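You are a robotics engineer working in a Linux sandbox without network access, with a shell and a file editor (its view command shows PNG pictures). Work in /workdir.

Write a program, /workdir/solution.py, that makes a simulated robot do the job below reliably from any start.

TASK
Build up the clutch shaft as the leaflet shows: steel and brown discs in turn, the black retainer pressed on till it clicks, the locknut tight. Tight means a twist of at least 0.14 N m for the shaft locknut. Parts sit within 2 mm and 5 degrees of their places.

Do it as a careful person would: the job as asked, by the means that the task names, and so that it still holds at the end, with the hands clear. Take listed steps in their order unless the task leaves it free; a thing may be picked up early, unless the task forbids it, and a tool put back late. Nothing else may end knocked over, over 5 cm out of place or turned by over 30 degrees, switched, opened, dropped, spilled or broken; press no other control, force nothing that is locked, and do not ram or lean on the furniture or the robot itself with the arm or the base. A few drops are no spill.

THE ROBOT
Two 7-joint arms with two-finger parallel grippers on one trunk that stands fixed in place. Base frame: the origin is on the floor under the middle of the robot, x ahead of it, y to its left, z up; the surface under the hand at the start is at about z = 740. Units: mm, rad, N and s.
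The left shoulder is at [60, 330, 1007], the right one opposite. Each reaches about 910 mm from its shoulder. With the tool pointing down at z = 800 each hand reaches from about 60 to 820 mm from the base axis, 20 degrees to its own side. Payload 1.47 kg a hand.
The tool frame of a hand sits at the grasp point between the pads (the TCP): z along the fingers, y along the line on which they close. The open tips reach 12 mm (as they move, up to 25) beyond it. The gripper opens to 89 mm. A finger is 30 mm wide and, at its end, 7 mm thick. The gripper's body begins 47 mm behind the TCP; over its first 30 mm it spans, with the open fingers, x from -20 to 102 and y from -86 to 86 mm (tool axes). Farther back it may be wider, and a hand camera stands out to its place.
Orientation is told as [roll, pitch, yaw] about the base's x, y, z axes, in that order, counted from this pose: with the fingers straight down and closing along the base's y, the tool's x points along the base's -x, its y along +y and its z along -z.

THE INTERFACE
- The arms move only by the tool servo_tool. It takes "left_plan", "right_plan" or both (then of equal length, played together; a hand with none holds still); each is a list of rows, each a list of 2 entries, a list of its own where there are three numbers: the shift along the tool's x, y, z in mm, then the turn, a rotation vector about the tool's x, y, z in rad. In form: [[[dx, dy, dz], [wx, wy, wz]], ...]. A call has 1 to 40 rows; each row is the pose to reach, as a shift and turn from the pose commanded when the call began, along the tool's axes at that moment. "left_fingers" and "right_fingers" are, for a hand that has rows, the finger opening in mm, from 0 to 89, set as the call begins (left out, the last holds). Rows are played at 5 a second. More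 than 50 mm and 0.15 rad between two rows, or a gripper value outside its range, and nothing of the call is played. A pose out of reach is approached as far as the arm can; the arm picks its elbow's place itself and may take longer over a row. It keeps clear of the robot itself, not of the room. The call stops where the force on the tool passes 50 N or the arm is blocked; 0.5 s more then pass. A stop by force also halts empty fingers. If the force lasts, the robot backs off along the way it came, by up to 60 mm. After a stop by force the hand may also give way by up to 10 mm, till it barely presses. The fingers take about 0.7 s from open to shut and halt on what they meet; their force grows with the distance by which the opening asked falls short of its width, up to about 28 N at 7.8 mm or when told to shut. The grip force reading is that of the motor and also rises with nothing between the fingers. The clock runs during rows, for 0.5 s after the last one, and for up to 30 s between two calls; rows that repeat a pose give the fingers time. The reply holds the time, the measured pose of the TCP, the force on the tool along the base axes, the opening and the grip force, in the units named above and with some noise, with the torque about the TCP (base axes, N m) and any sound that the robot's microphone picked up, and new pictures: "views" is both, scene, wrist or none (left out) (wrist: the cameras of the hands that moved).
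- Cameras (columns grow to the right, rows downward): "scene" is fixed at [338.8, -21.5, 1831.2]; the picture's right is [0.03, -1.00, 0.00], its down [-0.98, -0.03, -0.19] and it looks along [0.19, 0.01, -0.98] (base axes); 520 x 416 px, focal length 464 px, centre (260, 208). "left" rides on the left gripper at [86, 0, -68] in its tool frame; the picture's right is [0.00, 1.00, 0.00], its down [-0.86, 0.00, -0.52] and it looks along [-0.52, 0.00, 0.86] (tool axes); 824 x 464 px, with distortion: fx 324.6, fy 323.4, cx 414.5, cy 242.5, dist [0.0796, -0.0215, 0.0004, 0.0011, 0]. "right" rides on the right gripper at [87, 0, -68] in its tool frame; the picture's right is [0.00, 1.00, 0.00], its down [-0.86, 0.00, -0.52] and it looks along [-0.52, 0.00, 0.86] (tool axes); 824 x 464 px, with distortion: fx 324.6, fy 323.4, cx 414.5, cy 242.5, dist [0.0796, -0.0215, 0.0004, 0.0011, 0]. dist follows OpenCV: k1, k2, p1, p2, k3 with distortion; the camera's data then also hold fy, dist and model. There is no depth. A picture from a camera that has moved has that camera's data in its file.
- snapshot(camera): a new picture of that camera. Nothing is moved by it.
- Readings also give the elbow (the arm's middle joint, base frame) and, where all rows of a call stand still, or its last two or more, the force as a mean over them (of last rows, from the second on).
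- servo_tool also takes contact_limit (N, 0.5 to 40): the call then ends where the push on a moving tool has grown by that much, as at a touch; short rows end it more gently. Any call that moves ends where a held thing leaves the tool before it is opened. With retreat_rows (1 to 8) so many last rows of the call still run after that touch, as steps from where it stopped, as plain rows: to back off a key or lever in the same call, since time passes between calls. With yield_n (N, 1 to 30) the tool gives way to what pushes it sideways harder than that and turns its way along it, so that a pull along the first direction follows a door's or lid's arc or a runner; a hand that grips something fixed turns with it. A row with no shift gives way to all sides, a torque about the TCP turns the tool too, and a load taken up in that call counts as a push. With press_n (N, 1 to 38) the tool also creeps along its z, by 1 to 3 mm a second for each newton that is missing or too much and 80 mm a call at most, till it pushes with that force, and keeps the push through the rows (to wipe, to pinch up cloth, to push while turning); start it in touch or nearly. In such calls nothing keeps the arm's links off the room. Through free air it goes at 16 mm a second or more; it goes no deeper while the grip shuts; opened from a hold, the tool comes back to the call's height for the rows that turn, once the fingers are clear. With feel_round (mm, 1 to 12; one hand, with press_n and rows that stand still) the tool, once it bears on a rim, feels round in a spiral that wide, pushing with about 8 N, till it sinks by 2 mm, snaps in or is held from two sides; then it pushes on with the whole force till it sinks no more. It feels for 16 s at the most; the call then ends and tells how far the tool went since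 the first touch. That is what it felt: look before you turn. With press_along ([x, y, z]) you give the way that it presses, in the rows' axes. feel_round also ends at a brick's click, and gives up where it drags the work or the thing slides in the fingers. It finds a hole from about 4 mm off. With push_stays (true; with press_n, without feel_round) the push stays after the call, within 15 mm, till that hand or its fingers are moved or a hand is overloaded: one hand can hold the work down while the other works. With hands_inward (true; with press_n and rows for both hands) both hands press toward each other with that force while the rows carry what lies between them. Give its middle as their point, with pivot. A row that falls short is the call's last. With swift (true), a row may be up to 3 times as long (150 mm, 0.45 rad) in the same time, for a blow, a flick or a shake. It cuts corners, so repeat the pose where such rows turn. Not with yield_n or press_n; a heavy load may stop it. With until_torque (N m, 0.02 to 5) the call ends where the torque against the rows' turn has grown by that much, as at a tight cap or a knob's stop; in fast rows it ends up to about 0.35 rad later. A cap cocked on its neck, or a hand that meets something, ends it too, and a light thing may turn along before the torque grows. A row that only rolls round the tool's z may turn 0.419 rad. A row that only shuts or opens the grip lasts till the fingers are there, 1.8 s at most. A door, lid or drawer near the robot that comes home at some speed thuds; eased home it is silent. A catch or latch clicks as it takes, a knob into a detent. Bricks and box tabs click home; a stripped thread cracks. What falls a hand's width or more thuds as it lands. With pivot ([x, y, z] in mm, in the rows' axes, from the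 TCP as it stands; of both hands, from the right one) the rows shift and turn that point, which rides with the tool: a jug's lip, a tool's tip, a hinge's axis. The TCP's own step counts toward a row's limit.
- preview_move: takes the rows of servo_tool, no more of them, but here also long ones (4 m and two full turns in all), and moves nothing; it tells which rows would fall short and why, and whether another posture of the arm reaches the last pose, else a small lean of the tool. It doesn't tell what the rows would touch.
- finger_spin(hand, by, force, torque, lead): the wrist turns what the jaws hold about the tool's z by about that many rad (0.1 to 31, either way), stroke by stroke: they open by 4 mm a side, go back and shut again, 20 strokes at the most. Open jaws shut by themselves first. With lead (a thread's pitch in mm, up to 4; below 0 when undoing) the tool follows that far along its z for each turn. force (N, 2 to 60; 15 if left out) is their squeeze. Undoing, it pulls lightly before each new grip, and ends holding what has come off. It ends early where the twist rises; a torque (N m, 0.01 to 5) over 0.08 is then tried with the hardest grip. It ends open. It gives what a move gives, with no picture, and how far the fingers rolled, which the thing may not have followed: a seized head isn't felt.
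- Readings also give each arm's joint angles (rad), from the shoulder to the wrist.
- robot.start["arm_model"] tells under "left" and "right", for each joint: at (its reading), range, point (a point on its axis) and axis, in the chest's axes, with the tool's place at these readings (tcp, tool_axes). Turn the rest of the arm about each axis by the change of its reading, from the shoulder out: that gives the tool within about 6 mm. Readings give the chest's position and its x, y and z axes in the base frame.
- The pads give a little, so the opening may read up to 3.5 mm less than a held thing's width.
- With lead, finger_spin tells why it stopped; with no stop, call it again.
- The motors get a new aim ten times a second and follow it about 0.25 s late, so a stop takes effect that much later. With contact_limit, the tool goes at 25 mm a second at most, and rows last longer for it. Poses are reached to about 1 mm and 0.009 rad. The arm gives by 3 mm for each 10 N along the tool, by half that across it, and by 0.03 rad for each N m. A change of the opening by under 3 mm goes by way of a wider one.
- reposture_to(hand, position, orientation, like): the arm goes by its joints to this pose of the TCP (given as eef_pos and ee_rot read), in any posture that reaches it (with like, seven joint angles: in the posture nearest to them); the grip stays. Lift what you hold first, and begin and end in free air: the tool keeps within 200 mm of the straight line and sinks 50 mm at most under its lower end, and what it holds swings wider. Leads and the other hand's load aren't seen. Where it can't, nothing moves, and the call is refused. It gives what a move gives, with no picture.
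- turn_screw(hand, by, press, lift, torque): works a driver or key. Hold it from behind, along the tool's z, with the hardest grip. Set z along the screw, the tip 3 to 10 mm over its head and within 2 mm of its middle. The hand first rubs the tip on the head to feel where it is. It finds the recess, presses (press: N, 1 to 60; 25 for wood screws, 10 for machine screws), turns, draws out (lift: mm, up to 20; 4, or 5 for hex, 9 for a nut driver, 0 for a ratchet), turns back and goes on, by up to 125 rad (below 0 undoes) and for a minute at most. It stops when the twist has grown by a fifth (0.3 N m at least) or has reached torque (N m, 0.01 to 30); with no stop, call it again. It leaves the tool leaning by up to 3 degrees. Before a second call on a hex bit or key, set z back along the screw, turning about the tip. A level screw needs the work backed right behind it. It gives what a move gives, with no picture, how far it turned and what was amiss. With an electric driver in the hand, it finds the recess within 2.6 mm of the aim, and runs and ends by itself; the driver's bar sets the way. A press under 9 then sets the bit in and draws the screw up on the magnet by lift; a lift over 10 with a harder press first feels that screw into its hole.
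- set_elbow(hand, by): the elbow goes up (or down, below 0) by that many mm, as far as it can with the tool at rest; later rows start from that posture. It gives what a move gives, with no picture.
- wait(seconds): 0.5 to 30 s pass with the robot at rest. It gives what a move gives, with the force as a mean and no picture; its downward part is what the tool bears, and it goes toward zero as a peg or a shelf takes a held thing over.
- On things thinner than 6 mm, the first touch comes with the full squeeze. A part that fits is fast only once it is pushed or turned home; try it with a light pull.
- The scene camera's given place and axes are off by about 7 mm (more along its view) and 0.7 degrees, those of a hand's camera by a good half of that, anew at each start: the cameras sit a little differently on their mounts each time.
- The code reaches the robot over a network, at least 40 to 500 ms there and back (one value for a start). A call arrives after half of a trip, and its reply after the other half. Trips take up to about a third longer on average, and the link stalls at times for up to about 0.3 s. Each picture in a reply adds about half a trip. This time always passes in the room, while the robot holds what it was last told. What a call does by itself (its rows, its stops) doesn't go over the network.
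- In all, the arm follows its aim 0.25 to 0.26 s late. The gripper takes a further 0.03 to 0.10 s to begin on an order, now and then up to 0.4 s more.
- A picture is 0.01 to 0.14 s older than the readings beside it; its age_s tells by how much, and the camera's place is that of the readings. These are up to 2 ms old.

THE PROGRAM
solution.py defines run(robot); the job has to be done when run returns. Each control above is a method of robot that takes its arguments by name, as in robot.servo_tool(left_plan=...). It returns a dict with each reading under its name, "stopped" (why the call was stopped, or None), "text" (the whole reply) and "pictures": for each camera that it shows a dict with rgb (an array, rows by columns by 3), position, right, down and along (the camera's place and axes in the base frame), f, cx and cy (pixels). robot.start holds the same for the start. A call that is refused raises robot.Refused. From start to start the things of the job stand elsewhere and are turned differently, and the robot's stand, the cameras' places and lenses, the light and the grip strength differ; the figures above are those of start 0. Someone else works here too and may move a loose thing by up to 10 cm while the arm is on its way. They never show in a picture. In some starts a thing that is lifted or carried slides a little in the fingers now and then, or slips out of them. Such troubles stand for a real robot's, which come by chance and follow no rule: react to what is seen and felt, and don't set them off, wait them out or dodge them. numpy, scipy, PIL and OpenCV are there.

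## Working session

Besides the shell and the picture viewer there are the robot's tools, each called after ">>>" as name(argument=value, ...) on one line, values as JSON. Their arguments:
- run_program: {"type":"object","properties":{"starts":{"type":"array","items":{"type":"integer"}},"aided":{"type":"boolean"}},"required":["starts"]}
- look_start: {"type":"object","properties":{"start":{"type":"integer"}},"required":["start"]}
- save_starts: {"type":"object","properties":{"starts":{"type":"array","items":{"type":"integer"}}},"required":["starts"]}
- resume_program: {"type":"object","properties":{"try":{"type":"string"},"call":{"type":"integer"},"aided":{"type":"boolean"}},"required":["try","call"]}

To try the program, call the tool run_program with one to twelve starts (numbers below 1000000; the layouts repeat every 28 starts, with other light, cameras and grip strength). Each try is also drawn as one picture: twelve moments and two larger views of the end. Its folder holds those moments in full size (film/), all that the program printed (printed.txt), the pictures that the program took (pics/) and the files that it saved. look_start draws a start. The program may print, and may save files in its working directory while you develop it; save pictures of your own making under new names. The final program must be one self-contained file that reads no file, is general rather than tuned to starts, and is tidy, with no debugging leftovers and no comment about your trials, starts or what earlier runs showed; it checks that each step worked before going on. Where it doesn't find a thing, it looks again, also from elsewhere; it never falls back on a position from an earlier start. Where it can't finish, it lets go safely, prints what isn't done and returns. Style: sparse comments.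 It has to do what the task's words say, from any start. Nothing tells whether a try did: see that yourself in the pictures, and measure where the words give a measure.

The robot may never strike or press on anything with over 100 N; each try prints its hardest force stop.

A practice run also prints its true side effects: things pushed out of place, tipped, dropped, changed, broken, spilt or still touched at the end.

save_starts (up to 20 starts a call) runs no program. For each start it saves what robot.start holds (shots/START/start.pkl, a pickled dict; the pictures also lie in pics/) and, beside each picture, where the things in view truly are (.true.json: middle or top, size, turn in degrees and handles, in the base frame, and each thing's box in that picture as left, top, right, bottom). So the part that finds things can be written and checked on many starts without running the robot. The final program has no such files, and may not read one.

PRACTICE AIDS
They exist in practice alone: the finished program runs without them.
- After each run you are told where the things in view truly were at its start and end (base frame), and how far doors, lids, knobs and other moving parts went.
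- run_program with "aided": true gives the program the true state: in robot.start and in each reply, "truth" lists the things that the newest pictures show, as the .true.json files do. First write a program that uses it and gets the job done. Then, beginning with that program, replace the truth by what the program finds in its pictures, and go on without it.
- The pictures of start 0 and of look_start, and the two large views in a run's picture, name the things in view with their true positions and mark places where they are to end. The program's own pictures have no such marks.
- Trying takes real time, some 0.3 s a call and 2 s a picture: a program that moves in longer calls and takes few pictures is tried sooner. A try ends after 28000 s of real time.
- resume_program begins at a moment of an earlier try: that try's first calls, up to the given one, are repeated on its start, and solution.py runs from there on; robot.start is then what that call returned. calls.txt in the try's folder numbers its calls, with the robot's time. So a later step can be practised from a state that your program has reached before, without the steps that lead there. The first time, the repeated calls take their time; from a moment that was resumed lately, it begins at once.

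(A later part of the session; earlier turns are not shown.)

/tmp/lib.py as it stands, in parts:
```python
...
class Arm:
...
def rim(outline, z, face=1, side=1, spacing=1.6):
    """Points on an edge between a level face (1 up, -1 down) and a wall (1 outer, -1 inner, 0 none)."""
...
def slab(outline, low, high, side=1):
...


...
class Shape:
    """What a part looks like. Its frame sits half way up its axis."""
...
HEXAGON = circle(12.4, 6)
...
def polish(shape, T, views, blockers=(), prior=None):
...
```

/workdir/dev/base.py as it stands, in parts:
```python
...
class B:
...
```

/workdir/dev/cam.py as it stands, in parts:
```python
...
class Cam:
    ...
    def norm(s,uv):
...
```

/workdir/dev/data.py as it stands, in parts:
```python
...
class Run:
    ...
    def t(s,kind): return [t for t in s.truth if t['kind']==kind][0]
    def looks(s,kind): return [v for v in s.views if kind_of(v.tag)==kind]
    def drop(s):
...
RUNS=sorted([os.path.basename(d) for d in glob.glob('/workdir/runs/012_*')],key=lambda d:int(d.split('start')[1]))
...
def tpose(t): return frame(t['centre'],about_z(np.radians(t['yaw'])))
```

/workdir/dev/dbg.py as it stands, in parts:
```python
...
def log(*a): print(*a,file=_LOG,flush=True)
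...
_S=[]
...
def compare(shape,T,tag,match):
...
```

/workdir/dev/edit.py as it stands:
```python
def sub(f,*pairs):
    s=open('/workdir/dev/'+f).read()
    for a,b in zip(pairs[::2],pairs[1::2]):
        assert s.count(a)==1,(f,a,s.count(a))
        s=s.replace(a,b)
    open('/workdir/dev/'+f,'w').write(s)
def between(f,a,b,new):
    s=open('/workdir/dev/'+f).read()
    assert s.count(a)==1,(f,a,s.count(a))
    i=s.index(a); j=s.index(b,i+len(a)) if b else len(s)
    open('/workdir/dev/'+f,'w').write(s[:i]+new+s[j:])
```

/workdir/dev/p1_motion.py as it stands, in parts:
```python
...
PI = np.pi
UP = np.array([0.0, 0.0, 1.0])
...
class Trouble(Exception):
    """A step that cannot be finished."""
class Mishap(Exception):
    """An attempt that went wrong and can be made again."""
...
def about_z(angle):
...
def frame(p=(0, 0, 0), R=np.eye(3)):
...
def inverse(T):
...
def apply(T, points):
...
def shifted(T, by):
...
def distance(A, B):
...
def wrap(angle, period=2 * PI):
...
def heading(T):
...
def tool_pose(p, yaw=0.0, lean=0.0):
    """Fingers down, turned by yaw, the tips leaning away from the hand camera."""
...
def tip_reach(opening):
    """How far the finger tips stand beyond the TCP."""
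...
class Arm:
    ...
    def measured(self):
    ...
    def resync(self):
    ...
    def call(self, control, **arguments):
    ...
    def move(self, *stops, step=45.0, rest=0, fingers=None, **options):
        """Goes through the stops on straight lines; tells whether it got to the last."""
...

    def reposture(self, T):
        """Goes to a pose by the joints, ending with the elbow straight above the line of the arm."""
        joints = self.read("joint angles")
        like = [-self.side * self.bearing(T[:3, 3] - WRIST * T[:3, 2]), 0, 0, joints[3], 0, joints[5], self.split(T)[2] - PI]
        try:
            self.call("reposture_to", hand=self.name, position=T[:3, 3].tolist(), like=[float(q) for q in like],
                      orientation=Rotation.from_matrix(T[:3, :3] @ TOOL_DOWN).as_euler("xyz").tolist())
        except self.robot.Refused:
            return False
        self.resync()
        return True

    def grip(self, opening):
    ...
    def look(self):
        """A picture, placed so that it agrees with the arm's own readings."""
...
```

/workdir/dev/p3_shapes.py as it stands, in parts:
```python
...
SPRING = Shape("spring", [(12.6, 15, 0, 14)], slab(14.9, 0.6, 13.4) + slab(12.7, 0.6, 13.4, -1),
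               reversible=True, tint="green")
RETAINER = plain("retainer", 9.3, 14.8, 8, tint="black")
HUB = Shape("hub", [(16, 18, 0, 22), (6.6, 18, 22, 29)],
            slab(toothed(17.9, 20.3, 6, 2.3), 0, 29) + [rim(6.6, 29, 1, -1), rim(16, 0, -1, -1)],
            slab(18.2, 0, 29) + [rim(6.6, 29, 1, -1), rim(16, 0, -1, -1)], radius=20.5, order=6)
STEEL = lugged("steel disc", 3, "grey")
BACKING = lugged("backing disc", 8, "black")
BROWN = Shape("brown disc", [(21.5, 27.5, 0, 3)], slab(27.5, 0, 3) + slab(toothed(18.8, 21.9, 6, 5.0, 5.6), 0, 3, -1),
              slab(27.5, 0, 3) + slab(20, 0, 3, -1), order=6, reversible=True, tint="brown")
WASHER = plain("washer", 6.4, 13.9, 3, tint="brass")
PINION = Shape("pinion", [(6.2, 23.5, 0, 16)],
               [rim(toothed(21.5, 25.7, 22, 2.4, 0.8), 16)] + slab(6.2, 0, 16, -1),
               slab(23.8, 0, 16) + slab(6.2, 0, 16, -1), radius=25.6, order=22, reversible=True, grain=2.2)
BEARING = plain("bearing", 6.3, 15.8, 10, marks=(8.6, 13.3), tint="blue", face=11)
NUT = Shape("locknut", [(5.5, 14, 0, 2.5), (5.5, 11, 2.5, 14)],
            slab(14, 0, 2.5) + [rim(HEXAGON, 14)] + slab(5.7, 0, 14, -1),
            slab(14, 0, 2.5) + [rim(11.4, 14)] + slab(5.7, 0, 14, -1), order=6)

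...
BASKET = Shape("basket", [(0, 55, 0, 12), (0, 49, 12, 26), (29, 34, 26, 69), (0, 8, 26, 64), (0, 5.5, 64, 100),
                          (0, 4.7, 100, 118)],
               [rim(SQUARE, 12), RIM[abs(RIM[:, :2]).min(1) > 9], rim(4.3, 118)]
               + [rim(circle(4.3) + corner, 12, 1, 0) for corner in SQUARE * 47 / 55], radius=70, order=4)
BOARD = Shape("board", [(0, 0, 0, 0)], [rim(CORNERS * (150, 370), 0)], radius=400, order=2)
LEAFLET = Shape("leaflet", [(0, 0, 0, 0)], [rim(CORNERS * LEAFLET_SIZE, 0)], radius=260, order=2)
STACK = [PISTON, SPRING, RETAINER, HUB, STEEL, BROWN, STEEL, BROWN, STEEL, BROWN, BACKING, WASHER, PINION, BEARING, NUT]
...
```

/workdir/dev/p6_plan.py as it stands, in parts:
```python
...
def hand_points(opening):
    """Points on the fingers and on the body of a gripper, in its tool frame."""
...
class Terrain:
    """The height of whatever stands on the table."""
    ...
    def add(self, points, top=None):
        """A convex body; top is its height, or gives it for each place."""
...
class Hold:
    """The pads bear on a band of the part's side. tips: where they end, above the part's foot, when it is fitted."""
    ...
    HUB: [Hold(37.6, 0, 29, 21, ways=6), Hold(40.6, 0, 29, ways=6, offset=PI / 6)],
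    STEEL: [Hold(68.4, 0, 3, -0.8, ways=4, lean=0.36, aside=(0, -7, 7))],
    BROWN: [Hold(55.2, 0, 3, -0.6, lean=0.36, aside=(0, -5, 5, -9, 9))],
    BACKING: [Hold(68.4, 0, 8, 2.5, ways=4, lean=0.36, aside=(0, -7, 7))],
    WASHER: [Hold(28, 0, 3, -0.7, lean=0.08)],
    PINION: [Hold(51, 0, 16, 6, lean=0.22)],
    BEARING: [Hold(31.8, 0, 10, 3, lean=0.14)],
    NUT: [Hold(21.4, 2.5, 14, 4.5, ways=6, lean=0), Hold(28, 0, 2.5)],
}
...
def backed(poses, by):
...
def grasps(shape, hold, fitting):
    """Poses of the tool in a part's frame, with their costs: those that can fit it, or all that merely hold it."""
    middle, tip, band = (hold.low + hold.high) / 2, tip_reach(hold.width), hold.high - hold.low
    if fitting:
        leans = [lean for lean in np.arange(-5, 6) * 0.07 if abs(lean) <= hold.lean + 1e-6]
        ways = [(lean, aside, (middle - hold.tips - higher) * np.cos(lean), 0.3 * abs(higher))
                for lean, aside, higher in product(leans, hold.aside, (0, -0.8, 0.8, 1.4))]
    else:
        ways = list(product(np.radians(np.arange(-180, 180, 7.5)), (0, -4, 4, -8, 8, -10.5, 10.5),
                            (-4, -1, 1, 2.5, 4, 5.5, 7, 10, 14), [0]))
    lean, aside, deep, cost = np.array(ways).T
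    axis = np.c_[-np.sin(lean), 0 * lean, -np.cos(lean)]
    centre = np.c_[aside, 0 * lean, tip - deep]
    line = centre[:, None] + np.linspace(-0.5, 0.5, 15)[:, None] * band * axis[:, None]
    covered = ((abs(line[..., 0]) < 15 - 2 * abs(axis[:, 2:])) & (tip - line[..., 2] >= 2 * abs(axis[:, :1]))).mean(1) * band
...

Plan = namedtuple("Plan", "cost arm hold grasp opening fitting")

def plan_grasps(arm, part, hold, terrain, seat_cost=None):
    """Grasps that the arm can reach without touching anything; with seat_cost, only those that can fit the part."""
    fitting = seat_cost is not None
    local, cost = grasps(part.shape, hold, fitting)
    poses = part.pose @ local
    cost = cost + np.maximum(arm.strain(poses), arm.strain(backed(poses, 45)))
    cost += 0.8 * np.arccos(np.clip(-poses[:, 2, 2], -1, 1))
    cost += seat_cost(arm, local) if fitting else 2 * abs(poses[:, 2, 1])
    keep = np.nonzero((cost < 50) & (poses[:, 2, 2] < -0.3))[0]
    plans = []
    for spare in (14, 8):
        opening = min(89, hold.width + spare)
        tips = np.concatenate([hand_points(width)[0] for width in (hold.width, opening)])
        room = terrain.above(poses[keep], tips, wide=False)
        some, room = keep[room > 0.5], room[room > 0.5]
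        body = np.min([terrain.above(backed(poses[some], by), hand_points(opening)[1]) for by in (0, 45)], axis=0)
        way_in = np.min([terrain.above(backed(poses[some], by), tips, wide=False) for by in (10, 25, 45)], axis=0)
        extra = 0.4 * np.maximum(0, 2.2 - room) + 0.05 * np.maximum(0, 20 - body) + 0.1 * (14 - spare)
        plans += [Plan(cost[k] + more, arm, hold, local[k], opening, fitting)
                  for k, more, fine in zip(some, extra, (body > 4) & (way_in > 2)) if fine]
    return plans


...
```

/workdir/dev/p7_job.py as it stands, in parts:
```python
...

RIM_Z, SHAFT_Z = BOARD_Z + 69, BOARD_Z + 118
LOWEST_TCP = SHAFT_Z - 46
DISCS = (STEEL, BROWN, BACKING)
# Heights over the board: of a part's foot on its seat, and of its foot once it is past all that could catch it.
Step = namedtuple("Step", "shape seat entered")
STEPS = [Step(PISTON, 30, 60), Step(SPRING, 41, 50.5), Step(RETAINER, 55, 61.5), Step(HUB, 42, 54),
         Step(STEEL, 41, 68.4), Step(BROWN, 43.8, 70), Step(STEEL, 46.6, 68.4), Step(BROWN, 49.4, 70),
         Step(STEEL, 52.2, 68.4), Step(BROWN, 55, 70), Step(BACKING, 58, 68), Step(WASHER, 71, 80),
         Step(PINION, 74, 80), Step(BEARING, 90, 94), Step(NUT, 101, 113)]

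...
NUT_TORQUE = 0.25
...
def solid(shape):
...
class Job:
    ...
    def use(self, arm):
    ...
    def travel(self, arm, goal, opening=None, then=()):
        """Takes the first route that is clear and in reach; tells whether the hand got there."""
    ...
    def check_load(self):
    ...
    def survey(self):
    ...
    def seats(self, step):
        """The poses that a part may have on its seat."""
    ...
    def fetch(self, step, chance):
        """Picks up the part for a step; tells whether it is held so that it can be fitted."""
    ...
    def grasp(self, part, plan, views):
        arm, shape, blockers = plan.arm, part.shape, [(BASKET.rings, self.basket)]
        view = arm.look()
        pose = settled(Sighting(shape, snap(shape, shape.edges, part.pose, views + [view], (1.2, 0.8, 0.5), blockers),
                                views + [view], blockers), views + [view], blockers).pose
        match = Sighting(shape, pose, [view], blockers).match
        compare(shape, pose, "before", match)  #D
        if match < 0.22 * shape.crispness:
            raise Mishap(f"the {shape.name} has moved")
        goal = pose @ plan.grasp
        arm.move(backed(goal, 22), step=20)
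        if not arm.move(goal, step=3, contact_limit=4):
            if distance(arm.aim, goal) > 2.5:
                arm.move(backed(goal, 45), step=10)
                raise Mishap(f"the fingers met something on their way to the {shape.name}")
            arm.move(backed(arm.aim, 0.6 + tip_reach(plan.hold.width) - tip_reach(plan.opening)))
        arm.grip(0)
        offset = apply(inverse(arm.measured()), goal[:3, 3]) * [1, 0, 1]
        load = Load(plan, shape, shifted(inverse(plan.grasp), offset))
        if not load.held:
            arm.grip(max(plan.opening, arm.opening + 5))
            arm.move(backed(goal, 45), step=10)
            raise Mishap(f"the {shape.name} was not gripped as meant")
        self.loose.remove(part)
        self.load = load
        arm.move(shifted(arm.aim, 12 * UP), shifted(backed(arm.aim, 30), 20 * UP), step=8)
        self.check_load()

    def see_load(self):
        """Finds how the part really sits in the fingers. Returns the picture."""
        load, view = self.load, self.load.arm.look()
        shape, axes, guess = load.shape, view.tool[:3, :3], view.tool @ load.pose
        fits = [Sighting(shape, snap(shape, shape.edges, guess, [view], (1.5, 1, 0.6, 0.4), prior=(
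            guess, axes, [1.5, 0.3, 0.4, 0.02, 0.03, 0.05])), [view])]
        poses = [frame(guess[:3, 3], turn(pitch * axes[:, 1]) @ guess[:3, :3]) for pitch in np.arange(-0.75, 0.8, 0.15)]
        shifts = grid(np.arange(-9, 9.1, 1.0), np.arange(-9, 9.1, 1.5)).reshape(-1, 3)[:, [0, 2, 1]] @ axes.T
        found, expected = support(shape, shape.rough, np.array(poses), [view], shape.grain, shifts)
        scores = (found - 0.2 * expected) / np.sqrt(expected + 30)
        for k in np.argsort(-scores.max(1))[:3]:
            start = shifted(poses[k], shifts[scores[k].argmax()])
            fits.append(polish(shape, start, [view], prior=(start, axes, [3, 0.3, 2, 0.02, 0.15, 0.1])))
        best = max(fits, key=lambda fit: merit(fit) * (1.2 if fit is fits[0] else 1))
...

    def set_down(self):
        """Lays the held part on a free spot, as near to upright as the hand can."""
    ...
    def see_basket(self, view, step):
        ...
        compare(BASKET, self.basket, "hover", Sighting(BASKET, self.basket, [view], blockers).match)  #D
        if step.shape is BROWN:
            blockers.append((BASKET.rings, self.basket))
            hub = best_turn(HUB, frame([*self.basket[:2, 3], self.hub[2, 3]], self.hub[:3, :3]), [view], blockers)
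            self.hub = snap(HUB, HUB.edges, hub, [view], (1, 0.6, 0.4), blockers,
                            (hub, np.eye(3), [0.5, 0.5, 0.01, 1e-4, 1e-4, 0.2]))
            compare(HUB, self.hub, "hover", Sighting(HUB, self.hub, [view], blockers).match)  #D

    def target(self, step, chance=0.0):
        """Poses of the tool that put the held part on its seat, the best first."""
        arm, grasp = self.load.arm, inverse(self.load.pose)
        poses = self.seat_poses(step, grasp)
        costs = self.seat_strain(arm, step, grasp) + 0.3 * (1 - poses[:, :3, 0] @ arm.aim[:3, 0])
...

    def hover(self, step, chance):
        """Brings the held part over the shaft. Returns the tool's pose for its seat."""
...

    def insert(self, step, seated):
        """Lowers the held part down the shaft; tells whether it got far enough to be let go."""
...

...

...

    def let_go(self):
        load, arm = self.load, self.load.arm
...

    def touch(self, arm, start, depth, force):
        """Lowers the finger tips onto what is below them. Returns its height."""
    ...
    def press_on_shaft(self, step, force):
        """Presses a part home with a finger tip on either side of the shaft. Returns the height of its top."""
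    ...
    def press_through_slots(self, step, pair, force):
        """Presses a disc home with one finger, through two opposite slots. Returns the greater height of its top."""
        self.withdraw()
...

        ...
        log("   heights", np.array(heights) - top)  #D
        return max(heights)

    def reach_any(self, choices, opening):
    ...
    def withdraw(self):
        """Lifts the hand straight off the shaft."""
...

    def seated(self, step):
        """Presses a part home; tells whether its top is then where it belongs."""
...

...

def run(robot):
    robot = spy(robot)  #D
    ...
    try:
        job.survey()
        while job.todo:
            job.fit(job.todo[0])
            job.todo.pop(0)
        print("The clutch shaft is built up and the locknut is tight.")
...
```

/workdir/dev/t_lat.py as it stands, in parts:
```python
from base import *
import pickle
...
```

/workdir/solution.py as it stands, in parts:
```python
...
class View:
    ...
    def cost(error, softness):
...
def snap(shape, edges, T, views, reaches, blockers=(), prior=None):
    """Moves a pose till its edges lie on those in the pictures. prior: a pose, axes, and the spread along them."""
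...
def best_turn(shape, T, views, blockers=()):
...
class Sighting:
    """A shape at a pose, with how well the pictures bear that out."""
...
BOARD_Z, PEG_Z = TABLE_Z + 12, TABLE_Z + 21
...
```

```bash
cd /workdir/dev; head -20 data.py; sed -i 's/^from base import \*/from data import */' t_lat.py; python t_lat.py
```

```text
import sys,glob,pickle,os,re,time
src=''.join(open(f).read() for f in sorted(glob.glob('/workdir/dev/p[0-9]_*.py')))
open('/tmp/lib.py','w').write(src)
exec(compile(src,'/tmp/lib.py','exec'))
np.set_printoptions(precision=2,suppress=True,linewidth=170)
KEYS=dict(piston='piston',spring='return spring',retainer='retainer',hub='hub',steel='steel disc',brown='brown',backing='backing',washer='washer',pinion='pinion',bearing='bearing',nut='locknut',basket='basket',board='board',leaflet='leaflet')
def kind_of(name):
    for k,v in KEYS.items():
        if v in name: return k
class Run:
    def __init__(s,d,recal=False):
        s.dir=d if '/' in d else f'/workdir/runs/{d}'
        s.S=pickle.load(open(s.dir+'/shots.pkl','rb')); s.views=[]; off=dict(left=0,right=0); cnt=dict(left=0,right=0)
        for i,x in enumerate(s.S):
            p=dict(x['pic']); p['rgb']=cv2.imdecode(p['rgb'],1)
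            h=x['cam']; e=np.array(x['read'][h+'_eef_pos'])-View(p,0,np.zeros(6)).tool[:3,3]; cnt[h]=min(cnt[h]+1,4); off[h]=off[h]+(e-off[h])/cnt[h]
            v=View(p,x['read'][h+'_grip_width'],np.zeros(6),off[h]); v.cam=x['cam']; v.tag=x['tag']; v.read=x['read']; v.i=i
            v.truth=[dict(t,kind=kind_of(t['name'])) for t in x['truth'] or [] if kind_of(t['name'])]
            s.views.append(v)
        c=s.dir+'/cal.pkl'
[0. 0. 0.] read [0. 0. 0.] cam [0. 0. 0.] rot mrad [0. 0. 0.] basket seen [0. 0.]
[0.  0.2 0. ] read [0. 0. 0.] cam [0.01 0.1  0.  ] rot mrad [-0.08  0.    0.04] basket seen [0.06 0.07]
[0.  0.4 0. ] read [0. 0. 0.] cam [ 0. -0.  0.] rot mrad [-0.03  0.    0.04] basket seen [ 0.07 -0.03]
[0.  0.6 0. ] read [0. 0. 0.] cam [ 0. -0.  0.] rot mrad [-0.03  0.    0.04] basket seen [ 0.07 -0.04]
[0.  0.8 0. ] read [0.54 1.35 0.01] cam [ 0.42  1.26 -0.11] rot mrad [ 0.11 -0.14 -0.07] basket seen [-0.24  0.02]
[0. 1. 0.] read [ 0.53  1.25 -0.09] cam [ 0.51  1.16 -0.11] rot mrad [ 0.06 -0.14 -0.07] basket seen [-0.17 -0.06]
[0.  1.2 0. ] read [0.53 1.25 0.01] cam [ 0.51  1.16 -0.11] rot mrad [ 0.06 -0.14 -0.07] basket seen [-0.16 -0.06]
[0.  1.4 0. ] read [0.53 1.25 0.01] cam [ 0.51  1.15 -0.11] rot mrad [ 0.11 -0.14 -0.07] basket seen [-0.15 -0.06]
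[0.  1.6 0. ] read [0.53 1.25 0.01] cam [ 0.51  1.15 -0.11] rot mrad [ 0.11 -0.14 -0.07] basket seen [-0.15 -0.05]
[0.  1.8 0. ] read [0.51 2.06 0.11] cam [ 0.33  2.2  -0.08] rot mrad [ 0.09  0.11 -0.31] basket seen [-0.07  0.04]
[0. 2. 0.] read [0.5  1.96 0.01] cam [ 0.33  2.2  -0.08] rot mrad [ 0.04  0.11 -0.3 ] basket seen [-0.04  0.02]
[0.  1.8 0. ] read [0.5  1.96 0.11] cam [ 0.33  2.2  -0.08] rot mrad [ 0.09  0.11 -0.31] basket seen [-0.03  0.04]
[0.  1.6 0. ] read [0.5  1.96 0.11] cam [ 0.33  2.2  -0.08] rot mrad [ 0.04  0.11 -0.3 ] basket seen [-0.02  0.03]
[0.  1.4 0. ] read [ 0.8   0.92 -0.09] cam [ 0.68  0.93 -0.01] rot mrad [-0.09 -0.2   0.1 ] basket seen [ 0.06 -0.24]
[0.  1.2 0. ] read [0.81 1.02 0.01] cam [ 0.69  0.93 -0.01] rot mrad [-0.01 -0.14  0.05] basket seen [ 0.04 -0.28]
[0. 1. 0.] read [0.81 1.02 0.01] cam [ 0.69  0.93 -0.01] rot mrad [-0.01 -0.14 -0.  ] basket seen [ 0.07 -0.3 ]
[0.  0.8 0. ] read [0.71 1.03 0.01] cam [ 0.69  0.94 -0.01] rot mrad [-0.06 -0.14 -0.  ] basket seen [ 0.05 -0.31]
[0.2 0.8 0. ] read [0.71 1.03 0.01] cam [ 0.69  0.94 -0.01] rot mrad [-0.1  -0.13 -0.03] basket seen [-0.   -0.27]
[0.4 0.8 0. ] read [0.71 1.03 0.01] cam [ 0.69  0.94 -0.01] rot mrad [-0.1  -0.13 -0.03] basket seen [ 0.04 -0.3 ]
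[0.6 0.8 0. ] read [0.71 1.03 0.01] cam [ 0.59  0.95 -0.01] rot mrad [-0.06 -0.14 -0.  ] basket seen [-0.03 -0.27]
[0.8 0.8 0. ] read [0.81 1.02 0.01] cam [ 0.59  0.94 -0.01] rot mrad [-0.01 -0.14  0.05] basket seen [-0.03 -0.29]
[1.  0.8 0. ] read [0.81 1.02 0.01] cam [ 0.59  0.94 -0.01] rot mrad [-0.01 -0.14  0.05] basket seen [-0.02 -0.27]
[1.2 0.8 0. ] read [1.48 0.75 0.11] cam [1.37 0.5  0.02] rot mrad [-0.2   0.16 -0.22] basket seen [ 0.03 -0.25]
[1.4 0.8 0. ] read [1.48 0.75 0.21] cam [1.37 0.49 0.02] rot mrad [-0.15  0.23 -0.2 ] basket seen [ 0.05 -0.25]
[1.6 0.8 0. ] read [2.53 1.15 0.21] cam [ 2.28  0.79 -0.01] rot mrad [-0.07 -0.13 -0.12] basket seen [-0.06 -0.23]
[1.8 0.8 0. ] read [2.52 1.05 0.21] cam [2.29 0.77 0.  ] rot mrad [ 0.   -0.03 -0.01] basket seen [-0.05 -0.18]
[2.  0.8 0. ] read [2.52 1.05 0.21] cam [2.29 0.77 0.  ] rot mrad [-0.05 -0.03 -0.01] basket seen [-0.03 -0.19]
[1.8 0.8 0. ] read [2.52 1.05 0.21] cam [2.29 0.77 0.  ] rot mrad [-0.05 -0.03 -0.01] basket seen [-0.04 -0.19]
[1.6 0.8 0. ] read [2.52 1.05 0.21] cam [2.29 0.77 0.  ] rot mrad [-0.05 -0.03 -0.01] basket seen [-0.06 -0.17]
[1.4 0.8 0. ] read [2.52 1.05 0.21] cam [2.29 0.77 0.  ] rot mrad [-0.05 -0.03 -0.01] basket seen [-0.   -0.22]
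[1.2 0.8 0. ] read [1.36 0.56 0.2 ] cam [1.11 0.8  0.13] rot mrad [-0.03  0.34 -0.07] basket seen [-0.12  0.05]
[1.  0.8 0. ] read [1.47 0.65 0.2 ] cam [1.2  0.8  0.12] rot mrad [-0.01  0.22 -0.17] basket seen [-0.07  0.04]
[0.8 0.8 0. ] read [1.47 0.65 0.2 ] cam [1.1  0.8  0.12] rot mrad [-0.01  0.22 -0.12] basket seen [-0.17  0.03]
[0.8 0.8 8. ] read [1.39 0.83 7.31] cam [0.89 0.81 7.41] rot mrad [-0.    0.11 -0.33] basket seen [-0.27 -0.02]
[0.8 0.8 0. ] read [ 1.3   0.87 -0.29] cam [ 1.25  0.63 -0.21] rot mrad [-0.2  -0.21 -0.44] basket seen [ 0.12 -0.14]
[0.8 0.8 8. ] read [1.56 0.5  8.  ] cam [1.28 0.54 7.93] rot mrad [ 0.17  0.33 -0.19] basket seen [ 0.07 -0.17]
[0.8 0.8 0. ] read [ 1.48  0.66 -0.9 ] cam [ 0.97  0.74 -0.5 ] rot mrad [-0.16 -0.1  -0.23] basket seen [-0.44  0.07]
```

```bash
cd /workdir/dev
cat t_dims.py | head -45; sed -n 20,58p data.py; head -5 ../runs/015_start2/calls.txt; sed -n 528,534p ../runs/015_start2/calls.txt | cut -c1-150
```

```text
from data import *
R=[Run(d) for d in RUNS]
want=sys.argv[1:] or SH
for k in want:
    sh=SH[k]; E=sh.edges
    rr=np.hypot(E[:,0],E[:,1])
    key=[(round(e[2]+sh.height/2,1),int(e[6]),int(e[7]),round(e[8],4)) for e in E]
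    groups=sorted(set(key)); gi=np.array([groups.index(x) for x in key]); rows=[]; nv=0
    for r in R:
        B=np.array(r.t('basket')['centre'])
        for t in r.truth:
            if t['kind']!=k or t['tilt']>0: continue
            T=tpose(t); T[2,3]=t['foot_top_z'][0]+sh.height/2
            for v in r.views:
                uv=v.project(T[:3,3])
                if v.tag=='survey' or not(120<uv[0]<700 and 60<uv[1]<400) or v.scale(T[:3,3])<(1.5 if k!='basket' else 1.2): continue
                pr=(T,np.eye(3),[3,3,.001,1e-5,1e-5,.2])
                F=polish(sh,T,[v],prior=pr).pose
                P,uv,n,w=(a[0][:len(E)] for a in outline(sh,E,F[None],v)); m=w>0
                if m.sum()<20: continue
                P,uv,n,w=P[m],uv[m],n[m],w[m]
                gap,sure=nearest_edges(v,uv,n,max(1.2,.7*v.scale(T[:3,3])))
                S=np.stack([((v.project(P+.1*e)-uv)*n).sum(1)/.1 for e in np.eye(3)],1)
                out=(np.c_[E[m,4],-E[m,3],0*E[m,3]])@F[:3,:3].T
                J=np.zeros((m.sum(),2*len(groups))); J[np.arange(m.sum()),2*gi[m]]=(S*out).sum(1); J[np.arange(m.sum()),2*gi[m]+1]=S[:,2]
                rows.append((J,S[:,:2],gap,sure*w,gi[m]))
        r.drop()
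    x=np.zeros(2*len(groups)); D=[np.zeros(2) for _ in rows]
    for it in range(8):
        H=np.diag(np.tile([1,30.],len(groups))); g=np.zeros(len(x)); st=[]
        for (J,S,gap,w,_),d in zip(rows,D):
            ww=w/(1+((gap-J@x-S@d)/.5)**2)/10
            K=np.linalg.solve(S.T@(S*ww[:,None])+np.eye(2)*.5,(S*ww[:,None]).T); st.append(K)
            H+=J.T@((J-S@(K@J))*ww[:,None]); g+=J.T@((gap-S@(K@gap))*ww)
        x=np.linalg.solve(H,g); D=[K@(gap-J@x) for K,(J,S,gap,w,_) in zip(st,rows)]
    G=np.concatenate([r[4] for r in rows]); res=np.concatenate([r[2]-r[0]@x-r[1]@d for r,d in zip(rows,D)])
    print(k,len(rows),'views')
    for i,gk in enumerate(groups):
        if (G==i).sum()>30: print('   z %.1f face %d side %d r %.1f-%.1f'%(*gk[:3],rr[gi==i].min(),rr[gi==i].max()),' dr %.2f dz %.2f'%(x[2*i],x[2*i+1]),' inl %.2f'%(abs(res[G==i])<.6).mean())
        c=s.dir+'/cal.pkl'
        if recal or not os.path.exists(c):
            pickle.dump({h:calibrate([v for v in s.views if v.cam==h and v.tag=='survey']) for h in SIDE},open(c,'wb'))
        s.cal=pickle.load(open(c,'rb'))
        for v in s.views: v.remount(s.cal[v.cam][0])
        s.survey=[v for v in s.views if v.tag=='survey']
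        for h in SIDE:
            g=table_colour([v for v in s.survey if v.cam==h])
            for v in s.views:
                if v.cam==h: v.grey=g
        s.truth={}
        for v in s.survey:
            for t in v.truth:
                if 'size' in t: s.truth[t['name'],t['centre'][0]//20,t['centre'][1]//20]=t
        s.truth=list(s.truth.values())
    def t(s,kind): return [t for t in s.truth if t['kind']==kind][0]
    def looks(s,kind): return [v for v in s.views if kind_of(v.tag)==kind]
    def drop(s):
        for v in s.views: v.fields={}
RUNS=sorted([os.path.basename(d) for d in glob.glob('/workdir/runs/012_*')],key=lambda d:int(d.split('start')[1]))
def montage(ims,n,out='/workdir/dev/m.png'):
    ims=list(ims)
    while len(ims)%n: ims.append(ims[0]*0)
    m=np.vstack([np.hstack(ims[i:i+n]) for i in range(0,len(ims),n)])
    cv2.imwrite(out,m[:,:,::-1])
def crop(v,c,r=40,size=240,draw=None,gamma=1.0):
    uv=v.project(c); rad=r*v.K[0,0]/((np.array(c)-v.eye)@v.axes[:,2]); k=size/(2*rad)
    M=np.array([[k,0,size/2-k*uv[0]],[0,k,size/2-k*uv[1]]])
    im=cv2.warpAffine(v.rgb,M,(size,size),flags=cv2.INTER_CUBIC)
    if gamma!=1: im=(255*(im/255.)**gamma).astype(np.uint8)
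    for pts,col in draw or []:
        for q in v.project(pts)@M[:,:2].T+M[:,2]: cv2.circle(im,(int(q[0]*16),int(q[1]*16)),10,col,-1,cv2.LINE_AA,4)
    return im

SH=dict(piston=PISTON,spring=SPRING,retainer=RETAINER,hub=HUB,steel=STEEL,brown=BROWN,backing=BACKING,washer=WASHER,pinion=PINION,bearing=BEARING,nut=NUT,basket=BASKET)
def overlay(v,shape,T,r=None,size=220,blockers=(),gamma=.8):
    P,uv,n,w=outline(shape,shape.edges,T[None],v,blockers)
    return crop(v,T[:3,3],r or shape.radius*1.2+5,size,[(P[0][w[0]>0],(255,0,0))],gamma)
def tpose(t): return frame(t['centre'],about_z(np.radians(t['yaw'])))
1 2.1 s reposture_to
2 4.8 s reposture_to
3 6.8 s servo_tool
4 7.0 s snapshot
5 8.9 s servo_tool
528 941.9 s servo_tool
529 942.0 s preview_move
530 945.7 s servo_tool
531 945.9 s preview_move
532 948.5 s servo_tool
533 948.7 s snapshot
534 949.0 s preview_move
```

```bash
cd /workdir/dev; cat > t_nut.py <<'E'
from data import *
res={}
for d in RUNS[:7]:
    r=Run(d); t=r.t('nut')
    if t['tilt']>0: continue
    V=r.looks('nut')
    T=tpose(t); T[2,3]=t['foot_top_z'][0]+7
    for h in (2.5,3.5,4.2,5,5.8):
      for R in (13.6,14,14.4):
        sh=Shape("locknut", [(5.5, 14, 0, h), (5.5, 11, h, 14)], slab(R, 0, h) + [rim(HEXAGON, 14)] + slab(5.7, 0, 14, -1),
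            slab(14, 0, h) + [rim(11.4, 14)] + slab(5.7, 0, 14, -1), order=6)
        s=polish(sh,T,V,prior=(T,np.eye(3),[3,3,.01,1e-4,1e-4,.2]))
        res.setdefault((h,R),[]).append(s.match)
    r.drop()
for k,v in res.items(): print(k,np.array(v),np.mean(v).round(3))
E
python t_nut.py
```

```text
(2.5, 13.6) [0.64 0.64 0.59 0.63 0.57 0.62 0.59] 0.61
(2.5, 14) [0.64 0.65 0.58 0.65 0.58 0.6  0.61] 0.617
(2.5, 14.4) [0.63 0.65 0.58 0.65 0.59 0.57 0.61] 0.61
(3.5, 13.6) [0.63 0.62 0.59 0.63 0.56 0.61 0.58] 0.604
(3.5, 14) [0.65 0.65 0.59 0.66 0.58 0.61 0.6 ] 0.621
(3.5, 14.4) [0.64 0.64 0.59 0.65 0.57 0.59 0.59] 0.611
(4.2, 13.6) [0.62 0.62 0.58 0.63 0.56 0.59 0.58] 0.597
(4.2, 14) [0.66 0.65 0.59 0.67 0.59 0.6  0.62] 0.625
(4.2, 14.4) [0.65 0.64 0.6  0.66 0.57 0.58 0.62] 0.618
(5, 13.6) [0.61 0.59 0.57 0.61 0.54 0.59 0.57] 0.581
(5, 14) [0.65 0.64 0.59 0.65 0.57 0.59 0.61] 0.615
(5, 14.4) [0.64 0.64 0.6  0.67 0.56 0.57 0.63] 0.616
(5.8, 13.6) [0.6  0.62 0.59 0.6  0.54 0.59 0.56] 0.586
(5.8, 14) [0.63 0.63 0.58 0.63 0.55 0.58 0.59] 0.596
(5.8, 14.4) [0.64 0.62 0.6  0.64 0.55 0.56 0.6 ] 0.602
```

```bash
cd /workdir/dev; cat > /tmp/e1.py <<'E'
from edit import *
sub('p3_shapes.py','''NUT = Shape("locknut", [(5.5, 14, 0, 2.5), (5.5, 11, 2.5, 14)],
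            slab(14, 0, 2.5) + [rim(HEXAGON, 14)] + slab(5.7, 0, 14, -1),
            slab(14, 0, 2.5) + [rim(11.4, 14)] + slab(5.7, 0, 14, -1), order=6)''',
'''NUT = Shape("locknut", [(5.5, 14, 0, 4.2), (5.5, 11, 4.2, 14)],
            slab(14, 0, 4.2) + [rim(HEXAGON, 14)] + slab(5.7, 0, 14, -1),
            slab(14, 0, 4.2) + [rim(11.4, 14)] + slab(5.7, 0, 14, -1), order=6)''')
sub('p6_plan.py','Hold(68.4, 0, 3, -0.8,','Hold(68.4, 0, 3, -1.7,','Hold(55.2, 0, 3, -0.6,','Hold(55.2, 0, 3, -1.7,',
 'Hold(28, 0, 3, -0.7,','Hold(28, 0, 3, -1.2,',
 'NUT: [Hold(21.4, 2.5, 14, 4.5, ways=6, lean=0), Hold(28, 0, 2.5)]','NUT: [Hold(21.4, 4.2, 14, 7, ways=6, lean=0), Hold(28, 0, 4.2)]',
 '(0, -0.8, 0.8, 1.4))]','(0, -0.8, 0.8, 1.5, 2.3))]',
 '"cost arm hold grasp opening fitting"','"cost arm hold grasp opening room fitting"',
 '''        plans += [Plan(cost[k] + more, arm, hold, local[k], opening, fitting)
                  for k, more, fine in zip(some, extra, (body > 4) & (way_in > 2)) if fine]''',
 '''        plans += [Plan(cost[k] + more, arm, hold, local[k], opening, below, fitting)
                  for k, more, below, fine in zip(some, extra, room, (body > 4) & (way_in > 2)) if fine]''')
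sub('p1_motion.py','''    def reposture(self, T):''','''    def nudge(self, goal):
        """A fine sideways move. The joints stick and then jump, so it can take several tries."""
        R = goal[:3, :3] @ self.measured()[:3, :3].T @ self.aim[:3, :3]
        for attempt in range(6):
            error = (goal - self.measured())[:3, 3]
            if attempt and np.linalg.norm(error[:2]) < 0.3:
                return
            self.move(frame(self.aim[:3, 3] + error * [0.8, 0.8, 0.5], R), rest=1)

    def reposture(self, T):''')
sub('p7_job.py','''RIM_Z, SHAFT_Z = BOARD_Z + 69, BOARD_Z + 118
''','''RIM_Z, HUB_Z, SHAFT_Z = BOARD_Z + 69, BOARD_Z + 71, BOARD_Z + 118
''',
'''         Step(STEEL, 41, 68.4), Step(BROWN, 43.8, 70), Step(STEEL, 46.6, 68.4), Step(BROWN, 49.4, 70),
         Step(STEEL, 52.2, 68.4), Step(BROWN, 55, 70), Step(BACKING, 58, 68), Step(WASHER, 71, 80),
         Step(PINION, 74, 80), Step(BEARING, 90, 94), Step(NUT, 101, 113)]''',
'''         Step(STEEL, 41), Step(BROWN, 43.8), Step(STEEL, 46.6), Step(BROWN, 49.4), Step(STEEL, 52.2), Step(BROWN, 55),
         Step(BACKING, 58), Step(WASHER, 71, 80), Step(PINION, 74, 80), Step(BEARING, 90, 94), Step(NUT, 101, 113)]''',
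'''Step = namedtuple("Step", "shape seat entered")''','''Step = namedtuple("Step", "shape seat entered", defaults=[None])''',
'''        if not arm.move(goal, step=3, contact_limit=4):
            if distance(arm.aim, goal) > 2.5:
                arm.move(backed(goal, 45), step=10)
                raise Mishap(f"the fingers met something on their way to the {shape.name}")
            arm.move(backed(arm.aim, 0.6 + tip_reach(plan.hold.width) - tip_reach(plan.opening)))
''','''        # The tips advance as they shut. Beside a thin part that lies flat, they feel for the ground first.
        advance, thin = tip_reach(plan.hold.width) - tip_reach(plan.opening), shape.height < 4 and plan.room < 1.5
        if not arm.move(backed(goal, -(advance + 2.5) * thin), step=3, contact_limit=4):
            if apply(inverse(goal), arm.aim[:3, 3])[2] < -2.5:
                arm.move(backed(goal, 45), step=10)
                raise Mishap(f"the fingers met something on their way to the {shape.name}")
            arm.move(backed(arm.aim, advance + (-0.3 if thin else 0.6)))
''',
'''guess, axes, [1.5, 0.3, 0.4, 0.02, 0.03, 0.05])), [view])]''','''guess, axes, [1.5, 0.8, 0.12, 0.02, 0.03, 0.03])), [view])]
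        dump("hand", shape.name, load.pose, self.basket, self.hub, load.arm)  #D''',
'''prior=(start, axes, [3, 0.3, 2, 0.02, 0.15, 0.1])''','''prior=(start, axes, [3, 0.8, 2, 0.02, 0.15, 0.1])''')
between('p7_job.py','    def insert(self, step, seated):','    def let_go(self):','''    def lowest(self, load, pose):
        """The pose, raised as far as the basket and the shaft ask."""
        tips = apply(pose, hand_points(load.width)[0])[:, 2].min()
        floor = {SPRING: RIM_Z - 14, HUB: RIM_Z + 1.5, **dict.fromkeys(DISCS, RIM_Z + 0.8)}.get(load.shape, 0)
        return shifted(pose, max(0, LOWEST_TCP - pose[2, 3], floor - tips) * UP)

    def insert(self, step, seat):
        """Lowers the held part down the shaft; tells whether it got far enough to be let go."""
        load, arm = self.load, self.load.arm
        if step.shape in DISCS:
            return self.insert_disc(step, seat)
        arm.move(self.lowest(load, shifted(seat, -1.5 * UP)), step=2, contact_limit=4)
        self.check_load()
        log("   foot", round(load.foot, 1))  #D
        if load.foot > BOARD_Z + step.entered:
            arm.move(rest=3, press_n=6, feel_round=3, press_along=(-arm.aim[2, :3]).tolist())
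            arm.resync()
            self.check_load()
            log("   foot", round(load.foot, 1))  #D
        return load.foot < BOARD_Z + step.entered

    def insert_disc(self, step, seat):
        """The fingers cannot follow a disc into the basket, so it is lined up closely before it is let go."""
        arm, low = self.load.arm, self.lowest(self.load, seat)
        above = max(0, HUB_Z + 0.5 - BOARD_Z - step.seat - (low - seat)[2, 3])
        arm.move(shifted(low, above * UP), step=2.5, contact_limit=3)
        self.check_load()
        if arm.aim[2, 3] > low[2, 3] + above + 2:
            return False
        if arm.reading["stopped"]:
            arm.move(shifted(arm.aim, 0.8 * UP))
        for attempt in range(4):
            disc, shift, angle = self.misfit(arm.look())
            log("   misfit", shift[:2], round(np.degrees(angle), 1))  #D
            if np.linalg.norm(shift) < 0.35 + 0.08 * attempt and abs(angle) < (0.05 if step.shape is BROWN else 0.012):
                break
            arm.nudge(frame(disc + shift, about_z(angle)) @ frame(-disc) @ arm.measured())
            self.check_load()
        if above > 2:
            arm.move(shifted(arm.aim, -above * UP), step=1.5, contact_limit=3)
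        return True

    def misfit(self, view):
        """Where a picture shows the held disc, and the shift and turn that would set it true over the hub."""
        shape, guess = self.load.shape, view.tool @ self.load.pose
        dump("close", shape.name, self.load.pose, self.basket, self.hub, self.load.arm)  #D
        disc = snap(shape, shape.edges, guess, [view], (0.7, 0.5, 0.4), [(BASKET.rings[3:], self.basket)],
                    (guess, view.tool[:3, :3], [1, 1, 0.05, 0.01, 0.01, 0.01]))
        basket = snap(BASKET, BASKET_RIM, self.basket, [view], (1, 0.6, 0.4), [(shape.rings, disc), (HUB.rings, self.hub)],
                      (self.basket, np.eye(3), [1, 1, 0.01, 1e-4, 1e-4, 1e-3]))
        self.see_hub(view, basket, [(shape.rings, disc)])
        log("   basket", (basket - disc)[:2, 3], "hub", (self.hub - disc)[:2, 3], "was", (self.basket - guess)[:2, 3])  #D
        middle = (basket[:3, 3] + self.hub[:3, 3]) / 2
        angle = wrap(heading(self.hub if shape is BROWN else basket) - heading(disc), 2 * PI / shape.order)
        return disc[:3, 3], (middle - disc[:3, 3]) * [1, 1, 0], angle

''')
between('p7_job.py','''        if step.shape is BROWN:
            blockers.append((BASKET.rings, self.basket))''','    def target(','''        if step.shape is BROWN:
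            self.see_hub(view, self.basket, blockers)

    def see_hub(self, view, basket, blockers):
        blockers = blockers + [(BASKET.rings, basket)]
        hub = best_turn(HUB, frame([*basket[:2, 3], HUB_Z - HUB.height / 2], self.hub[:3, :3]), [view], blockers)
        self.hub = snap(HUB, HUB.edges, hub, [view], (0.8, 0.6, 0.4), blockers,
                        (hub, np.eye(3), [0.5, 0.5, 0.01, 1e-4, 1e-4, 0.2]))
        compare(HUB, self.hub, "hover", Sighting(HUB, self.hub, [view], blockers).match)  #D

''')
sub('p3_shapes.py','''BOARD = Shape(''','''BASKET_RIM = BASKET.edges[BASKET.edges[:, 2] == 69 - BASKET.height / 2]
BOARD = Shape(''')
sub('p7_job.py','''Returns the greater height of its top."""''','''Returns the heights of its top there."""''','''        return max(heights)
''','''        return np.array(heights)

    def press_on_rim(self, yaw):
        """Lowers the finger tips astride the hub, which levers off a disc that is hooked on it."""
        self.withdraw()
        arm, (start,) = self.reach_any([[tool_pose([*self.basket[:2, 3], SHAFT_Z + 38], yaw + flip)] for flip in (0, PI)], 43)
        return self.touch(arm, start, start[2, 3] - tip_reach(43) - RIM_Z + 2, 6)
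''')
between('p7_job.py','    def seated(self, step):','def run(robot):','''    def press_home(self, step):
        """Presses a part onto its seat. Returns by how much its top is then too high."""
        top = BOARD_Z + step.seat + step.shape.height
        for attempt in range(4):
            excess = self.press_on_shaft(step, (12 if step.shape is RETAINER else 5) + 4 * attempt) - top
            log("   top", round(excess, 1), self.arm.heard)  #D
            if excess < 1.6:
                break
        self.withdraw()
        return excess

    def press_disc_home(self, step):
        """The same for a disc, which may hang askew. The fingers cannot get quite down to the lowest ones."""
        top = max(BOARD_Z + step.seat + step.shape.height, LOWEST_TCP - 24)
        wanted = 2 if top < LOWEST_TCP - 23 else 1
        for attempt in range(8):
            excess = self.press_through_slots(step, attempt % 2, min(5 + 2 * attempt, 13)) - top
            wanted = wanted - 1 if abs(excess).max() < 1.6 else 2
            if not wanted or excess.max() < -1.6:
                break
            if wanted == 2 and (attempt > 1 or excess.min() < -1.6 or excess.max() > RIM_Z - top):
                height = max(self.press_on_rim(heading(self.basket) + (attempt / 2 + k) * PI / 2) for k in (0, 1))
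                log("   rim", round(height, 1))  #D
                if height > RIM_Z + 2 and attempt:
                    excess = np.array([height - top])
                    break
        self.withdraw()
        return excess[abs(excess).argmax()]

    def regrip(self, load, seat, excess):
        """Takes hold again of a part that is stuck above its seat."""
        arm, stuck = load.arm, shifted(seat, excess * UP)
        goal = self.lowest(load, stuck)
        self.use(arm)
        if self.travel(arm, shifted(goal, (SHAFT_Z + 38 - goal[2, 3]) * UP), load.width + 7, then=[goal]):
            arm.move(goal, step=2.5, contact_limit=3)
            arm.grip(0)
            load.pose = inverse(arm.measured()) @ stuck @ load.pose
            self.load = load
            if load.held:
                return
            self.let_go()
        raise Trouble(f"the {load.shape.name} is stuck above its seat")

    def tighten(self):
        arm = self.load.arm
        self.load = None
        for _ in range(8):
            reply = arm.call("finger_spin", hand=arm.name, by=12, lead=1.5, torque=NUT_TORQUE)
            arm.resync()
            if "rose to the torque" in reply["text"]:
                return
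        raise Trouble("the locknut does not come tight")

    def mount(self, step, chance):
        """Puts the held part on its seat. If that fails, it is still in the hand."""
        load, shape = self.load, step.shape
        for attempt in range(4):
            seat = self.hover(step, chance + 0.6 * attempt)
            if seat is None:
                break
            if self.insert(step, seat):
                self.tighten() if shape is NUT else self.let_go()
                excess = self.press_disc_home(step) if shape in DISCS else self.press_home(step)
                if excess < -1.6:
                    self.loose.append(Sighting(shape, seat @ load.pose, []))
                    raise Mishap(f"the {shape.name} is not on the shaft")
                if excess < 1.6:
                    self.hub = seat @ load.pose if shape is HUB else self.hub
                    return True
                self.regrip(load, seat, excess)
            load.arm.move(shifted(load.arm.aim, (SHAFT_Z + 12 - load.foot) * UP), step=10)
            self.check_load()
        return False

    def fit(self, step):
        for attempt in range(12):
            chance = 0.3 * min(attempt, 3)
            try:
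                log("STEP", step.shape.name, attempt)  #D
                if self.fetch(step, chance) and self.mount(step, chance):
                    self.ground.add(apply(self.seats(step)[0], solid(step.shape)))
                    return
                self.set_down()
            except Mishap as mishap:
                print(f"Trying again: {mishap}.")
                log("MISHAP", mishap)  #D
                self.withdraw()
                if self.load:
                    self.set_down()
        raise Trouble(f"the {step.shape.name} could not be fitted")


''')
sub('p7_job.py','''            job.fit(job.todo[0])
''','''            keep(job)  #D
            job.fit(job.todo[0])
''','''        job.survey()
''','''        if not resume(job, robot):  #D
         job.survey()  #D
        if False:  #D
        job.survey()
'''.replace('''        if False:  #D
        job.survey()
''','''        #F job.survey()
'''))
E
python /tmp/e1.py
cat >> dbg.py <<'E'
_D=[]
def dump(tag,name,pose,basket,hub,arm):
    _D.append(dict(tag=tag,name=name,pose=pose.copy(),basket=basket.copy(),hub=hub,i=len(_S[0].shots)-1,mount=arm.mount_error,offset=arm.camera_offset.copy(),grey=arm.grey))
    _pk.dump(_D,open('dump.pkl','wb'))
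_ARM=('mount_error','camera_offset','pictures','grey','aim','samples')
def keep(job):
    log('KEEP',len(job.todo),'call',_S[0].n)
    _pk.dump(dict(todo=len(job.todo),basket=job.basket,hub=job.hub,ground=cv2.imencode('.png',((job.ground.heights-700)*50).astype(np.uint16))[1],arm=job.arm.name,
      loose=[(p.shape.name,p.pose,p.length) for p in job.loose],arms=[{k:getattr(a,k) for k in _ARM} for a in job.arms]),open(f'state{len(job.todo)}.pkl','wb'))
RESUME=None
def resume(job,robot):
    if not RESUME: return False
    s=_pk.load(open(RESUME,'rb')); job.todo=job.todo[-s['todo']:]; job.basket,job.hub=s['basket'],s['hub']
    job.ground=Terrain(cv2.imdecode(s['ground'],-1).astype(np.float32)/50+700)
    for name,pose,length in s['loose']:
        p=Sighting([x for x in STACK if x.name==name][0],pose,[]); p.length=length; job.loose.append(p)
    for a,d in zip(job.arms,s['arms']):
        a.__dict__.update(d)
        if a.name==s['arm']: job.arm=a
    return True
E
cat > build.sh <<'E'
#!/bin/bash
# build.sh [final | RUNDIR N]   (N = parts still to do, for resume_program at the call logged by KEEP N)
cd /workdir/dev
if [ "$1" = final ]; then cat p[0-9]_*.py | grep -v '#D$' | sed 's/#F //' > ../solution.py; else cat p[0-9]_*.py dbg.py > ../solution.py
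[ -n "$2" ] && echo "RESUME='/workdir/runs/$1/state$2.pkl'" >> ../solution.py && grep "KEEP $2 " ../runs/$1/log.txt; fi
python -m py_compile ../solution.py && wc -l ../solution.py; rm -rf ../__pycache__
E
cat > dig.sh <<'E'
#!/bin/bash
# dig.sh RUN... : digest of logs
for r in "$@"; do echo "== $r"; grep -E "STEP|MISHAP|foot|heights|top |rim |misfit|no route|Traceback|REFUSED" /workdir/runs/$r/log.txt | tr '\n' ';' | sed 's/STEP/\n/g; s/  */ /g; s/\[ /[/g; s/ \]/]/g; s/misfit /m/g; s/heights/h/g; s/ disc//g' | cut -c1-${W:-330}; echo; tail -n 2 /workdir/runs/$r/printed.txt | cut -c1-200; done
E
chmod +x dig.sh; ./build.sh; sed -n '/^def run/,$p' p7_job.py
```

```text
1749 ../solution.py
def run(robot):
    robot = spy(robot)  #D
    job = Job(robot)
    try:
        job.survey()
        while job.todo:
            job.fit(job.todo[0])
            job.todo.pop(0)
        print("The clutch shaft is built up and the locknut is tight.")
    except Trouble as trouble:
        print(f"Not done: {trouble}. Still to fit: {', '.join(step.shape.name for step in job.todo)}.")
    except Exception: log(_tb.format_exc()); print(_tb.format_exc()[-600:])  #D
    robot.save()  #D
    job.withdraw()
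    job.park(job.arm)
Traceback (most recent call last):
  File "/tmp/e1.py", line 1, in <module>
    from edit import *
ModuleNotFoundError: No module named 'edit'
```

```bash
cd /workdir/dev; PYTHONPATH=. python /tmp/e1.py && ./build.sh && sed -n '/^def run/,$p' p7_job.py; ./build.sh final && python -m pyflakes ../solution.py 2>&1 | head; ./build.sh
```

```text
1841 ../solution.py
def run(robot):
    robot = spy(robot)  #D
    job = Job(robot)
    try:
        if not resume(job, robot):  #D
         job.survey()  #D
        #F job.survey()
        while job.todo:
            keep(job)  #D
            job.fit(job.todo[0])
            job.todo.pop(0)
        print("The clutch shaft is built up and the locknut is tight.")
    except Trouble as trouble:
        print(f"Not done: {trouble}. Still to fit: {', '.join(step.shape.name for step in job.todo)}.")
    except Exception: log(_tb.format_exc()); print(_tb.format_exc()[-600:])  #D
    robot.save()  #D
    job.withdraw()
    job.park(job.arm)
1747 ../solution.py
python3.13: No module named pyflakes
1841 ../solution.py
```

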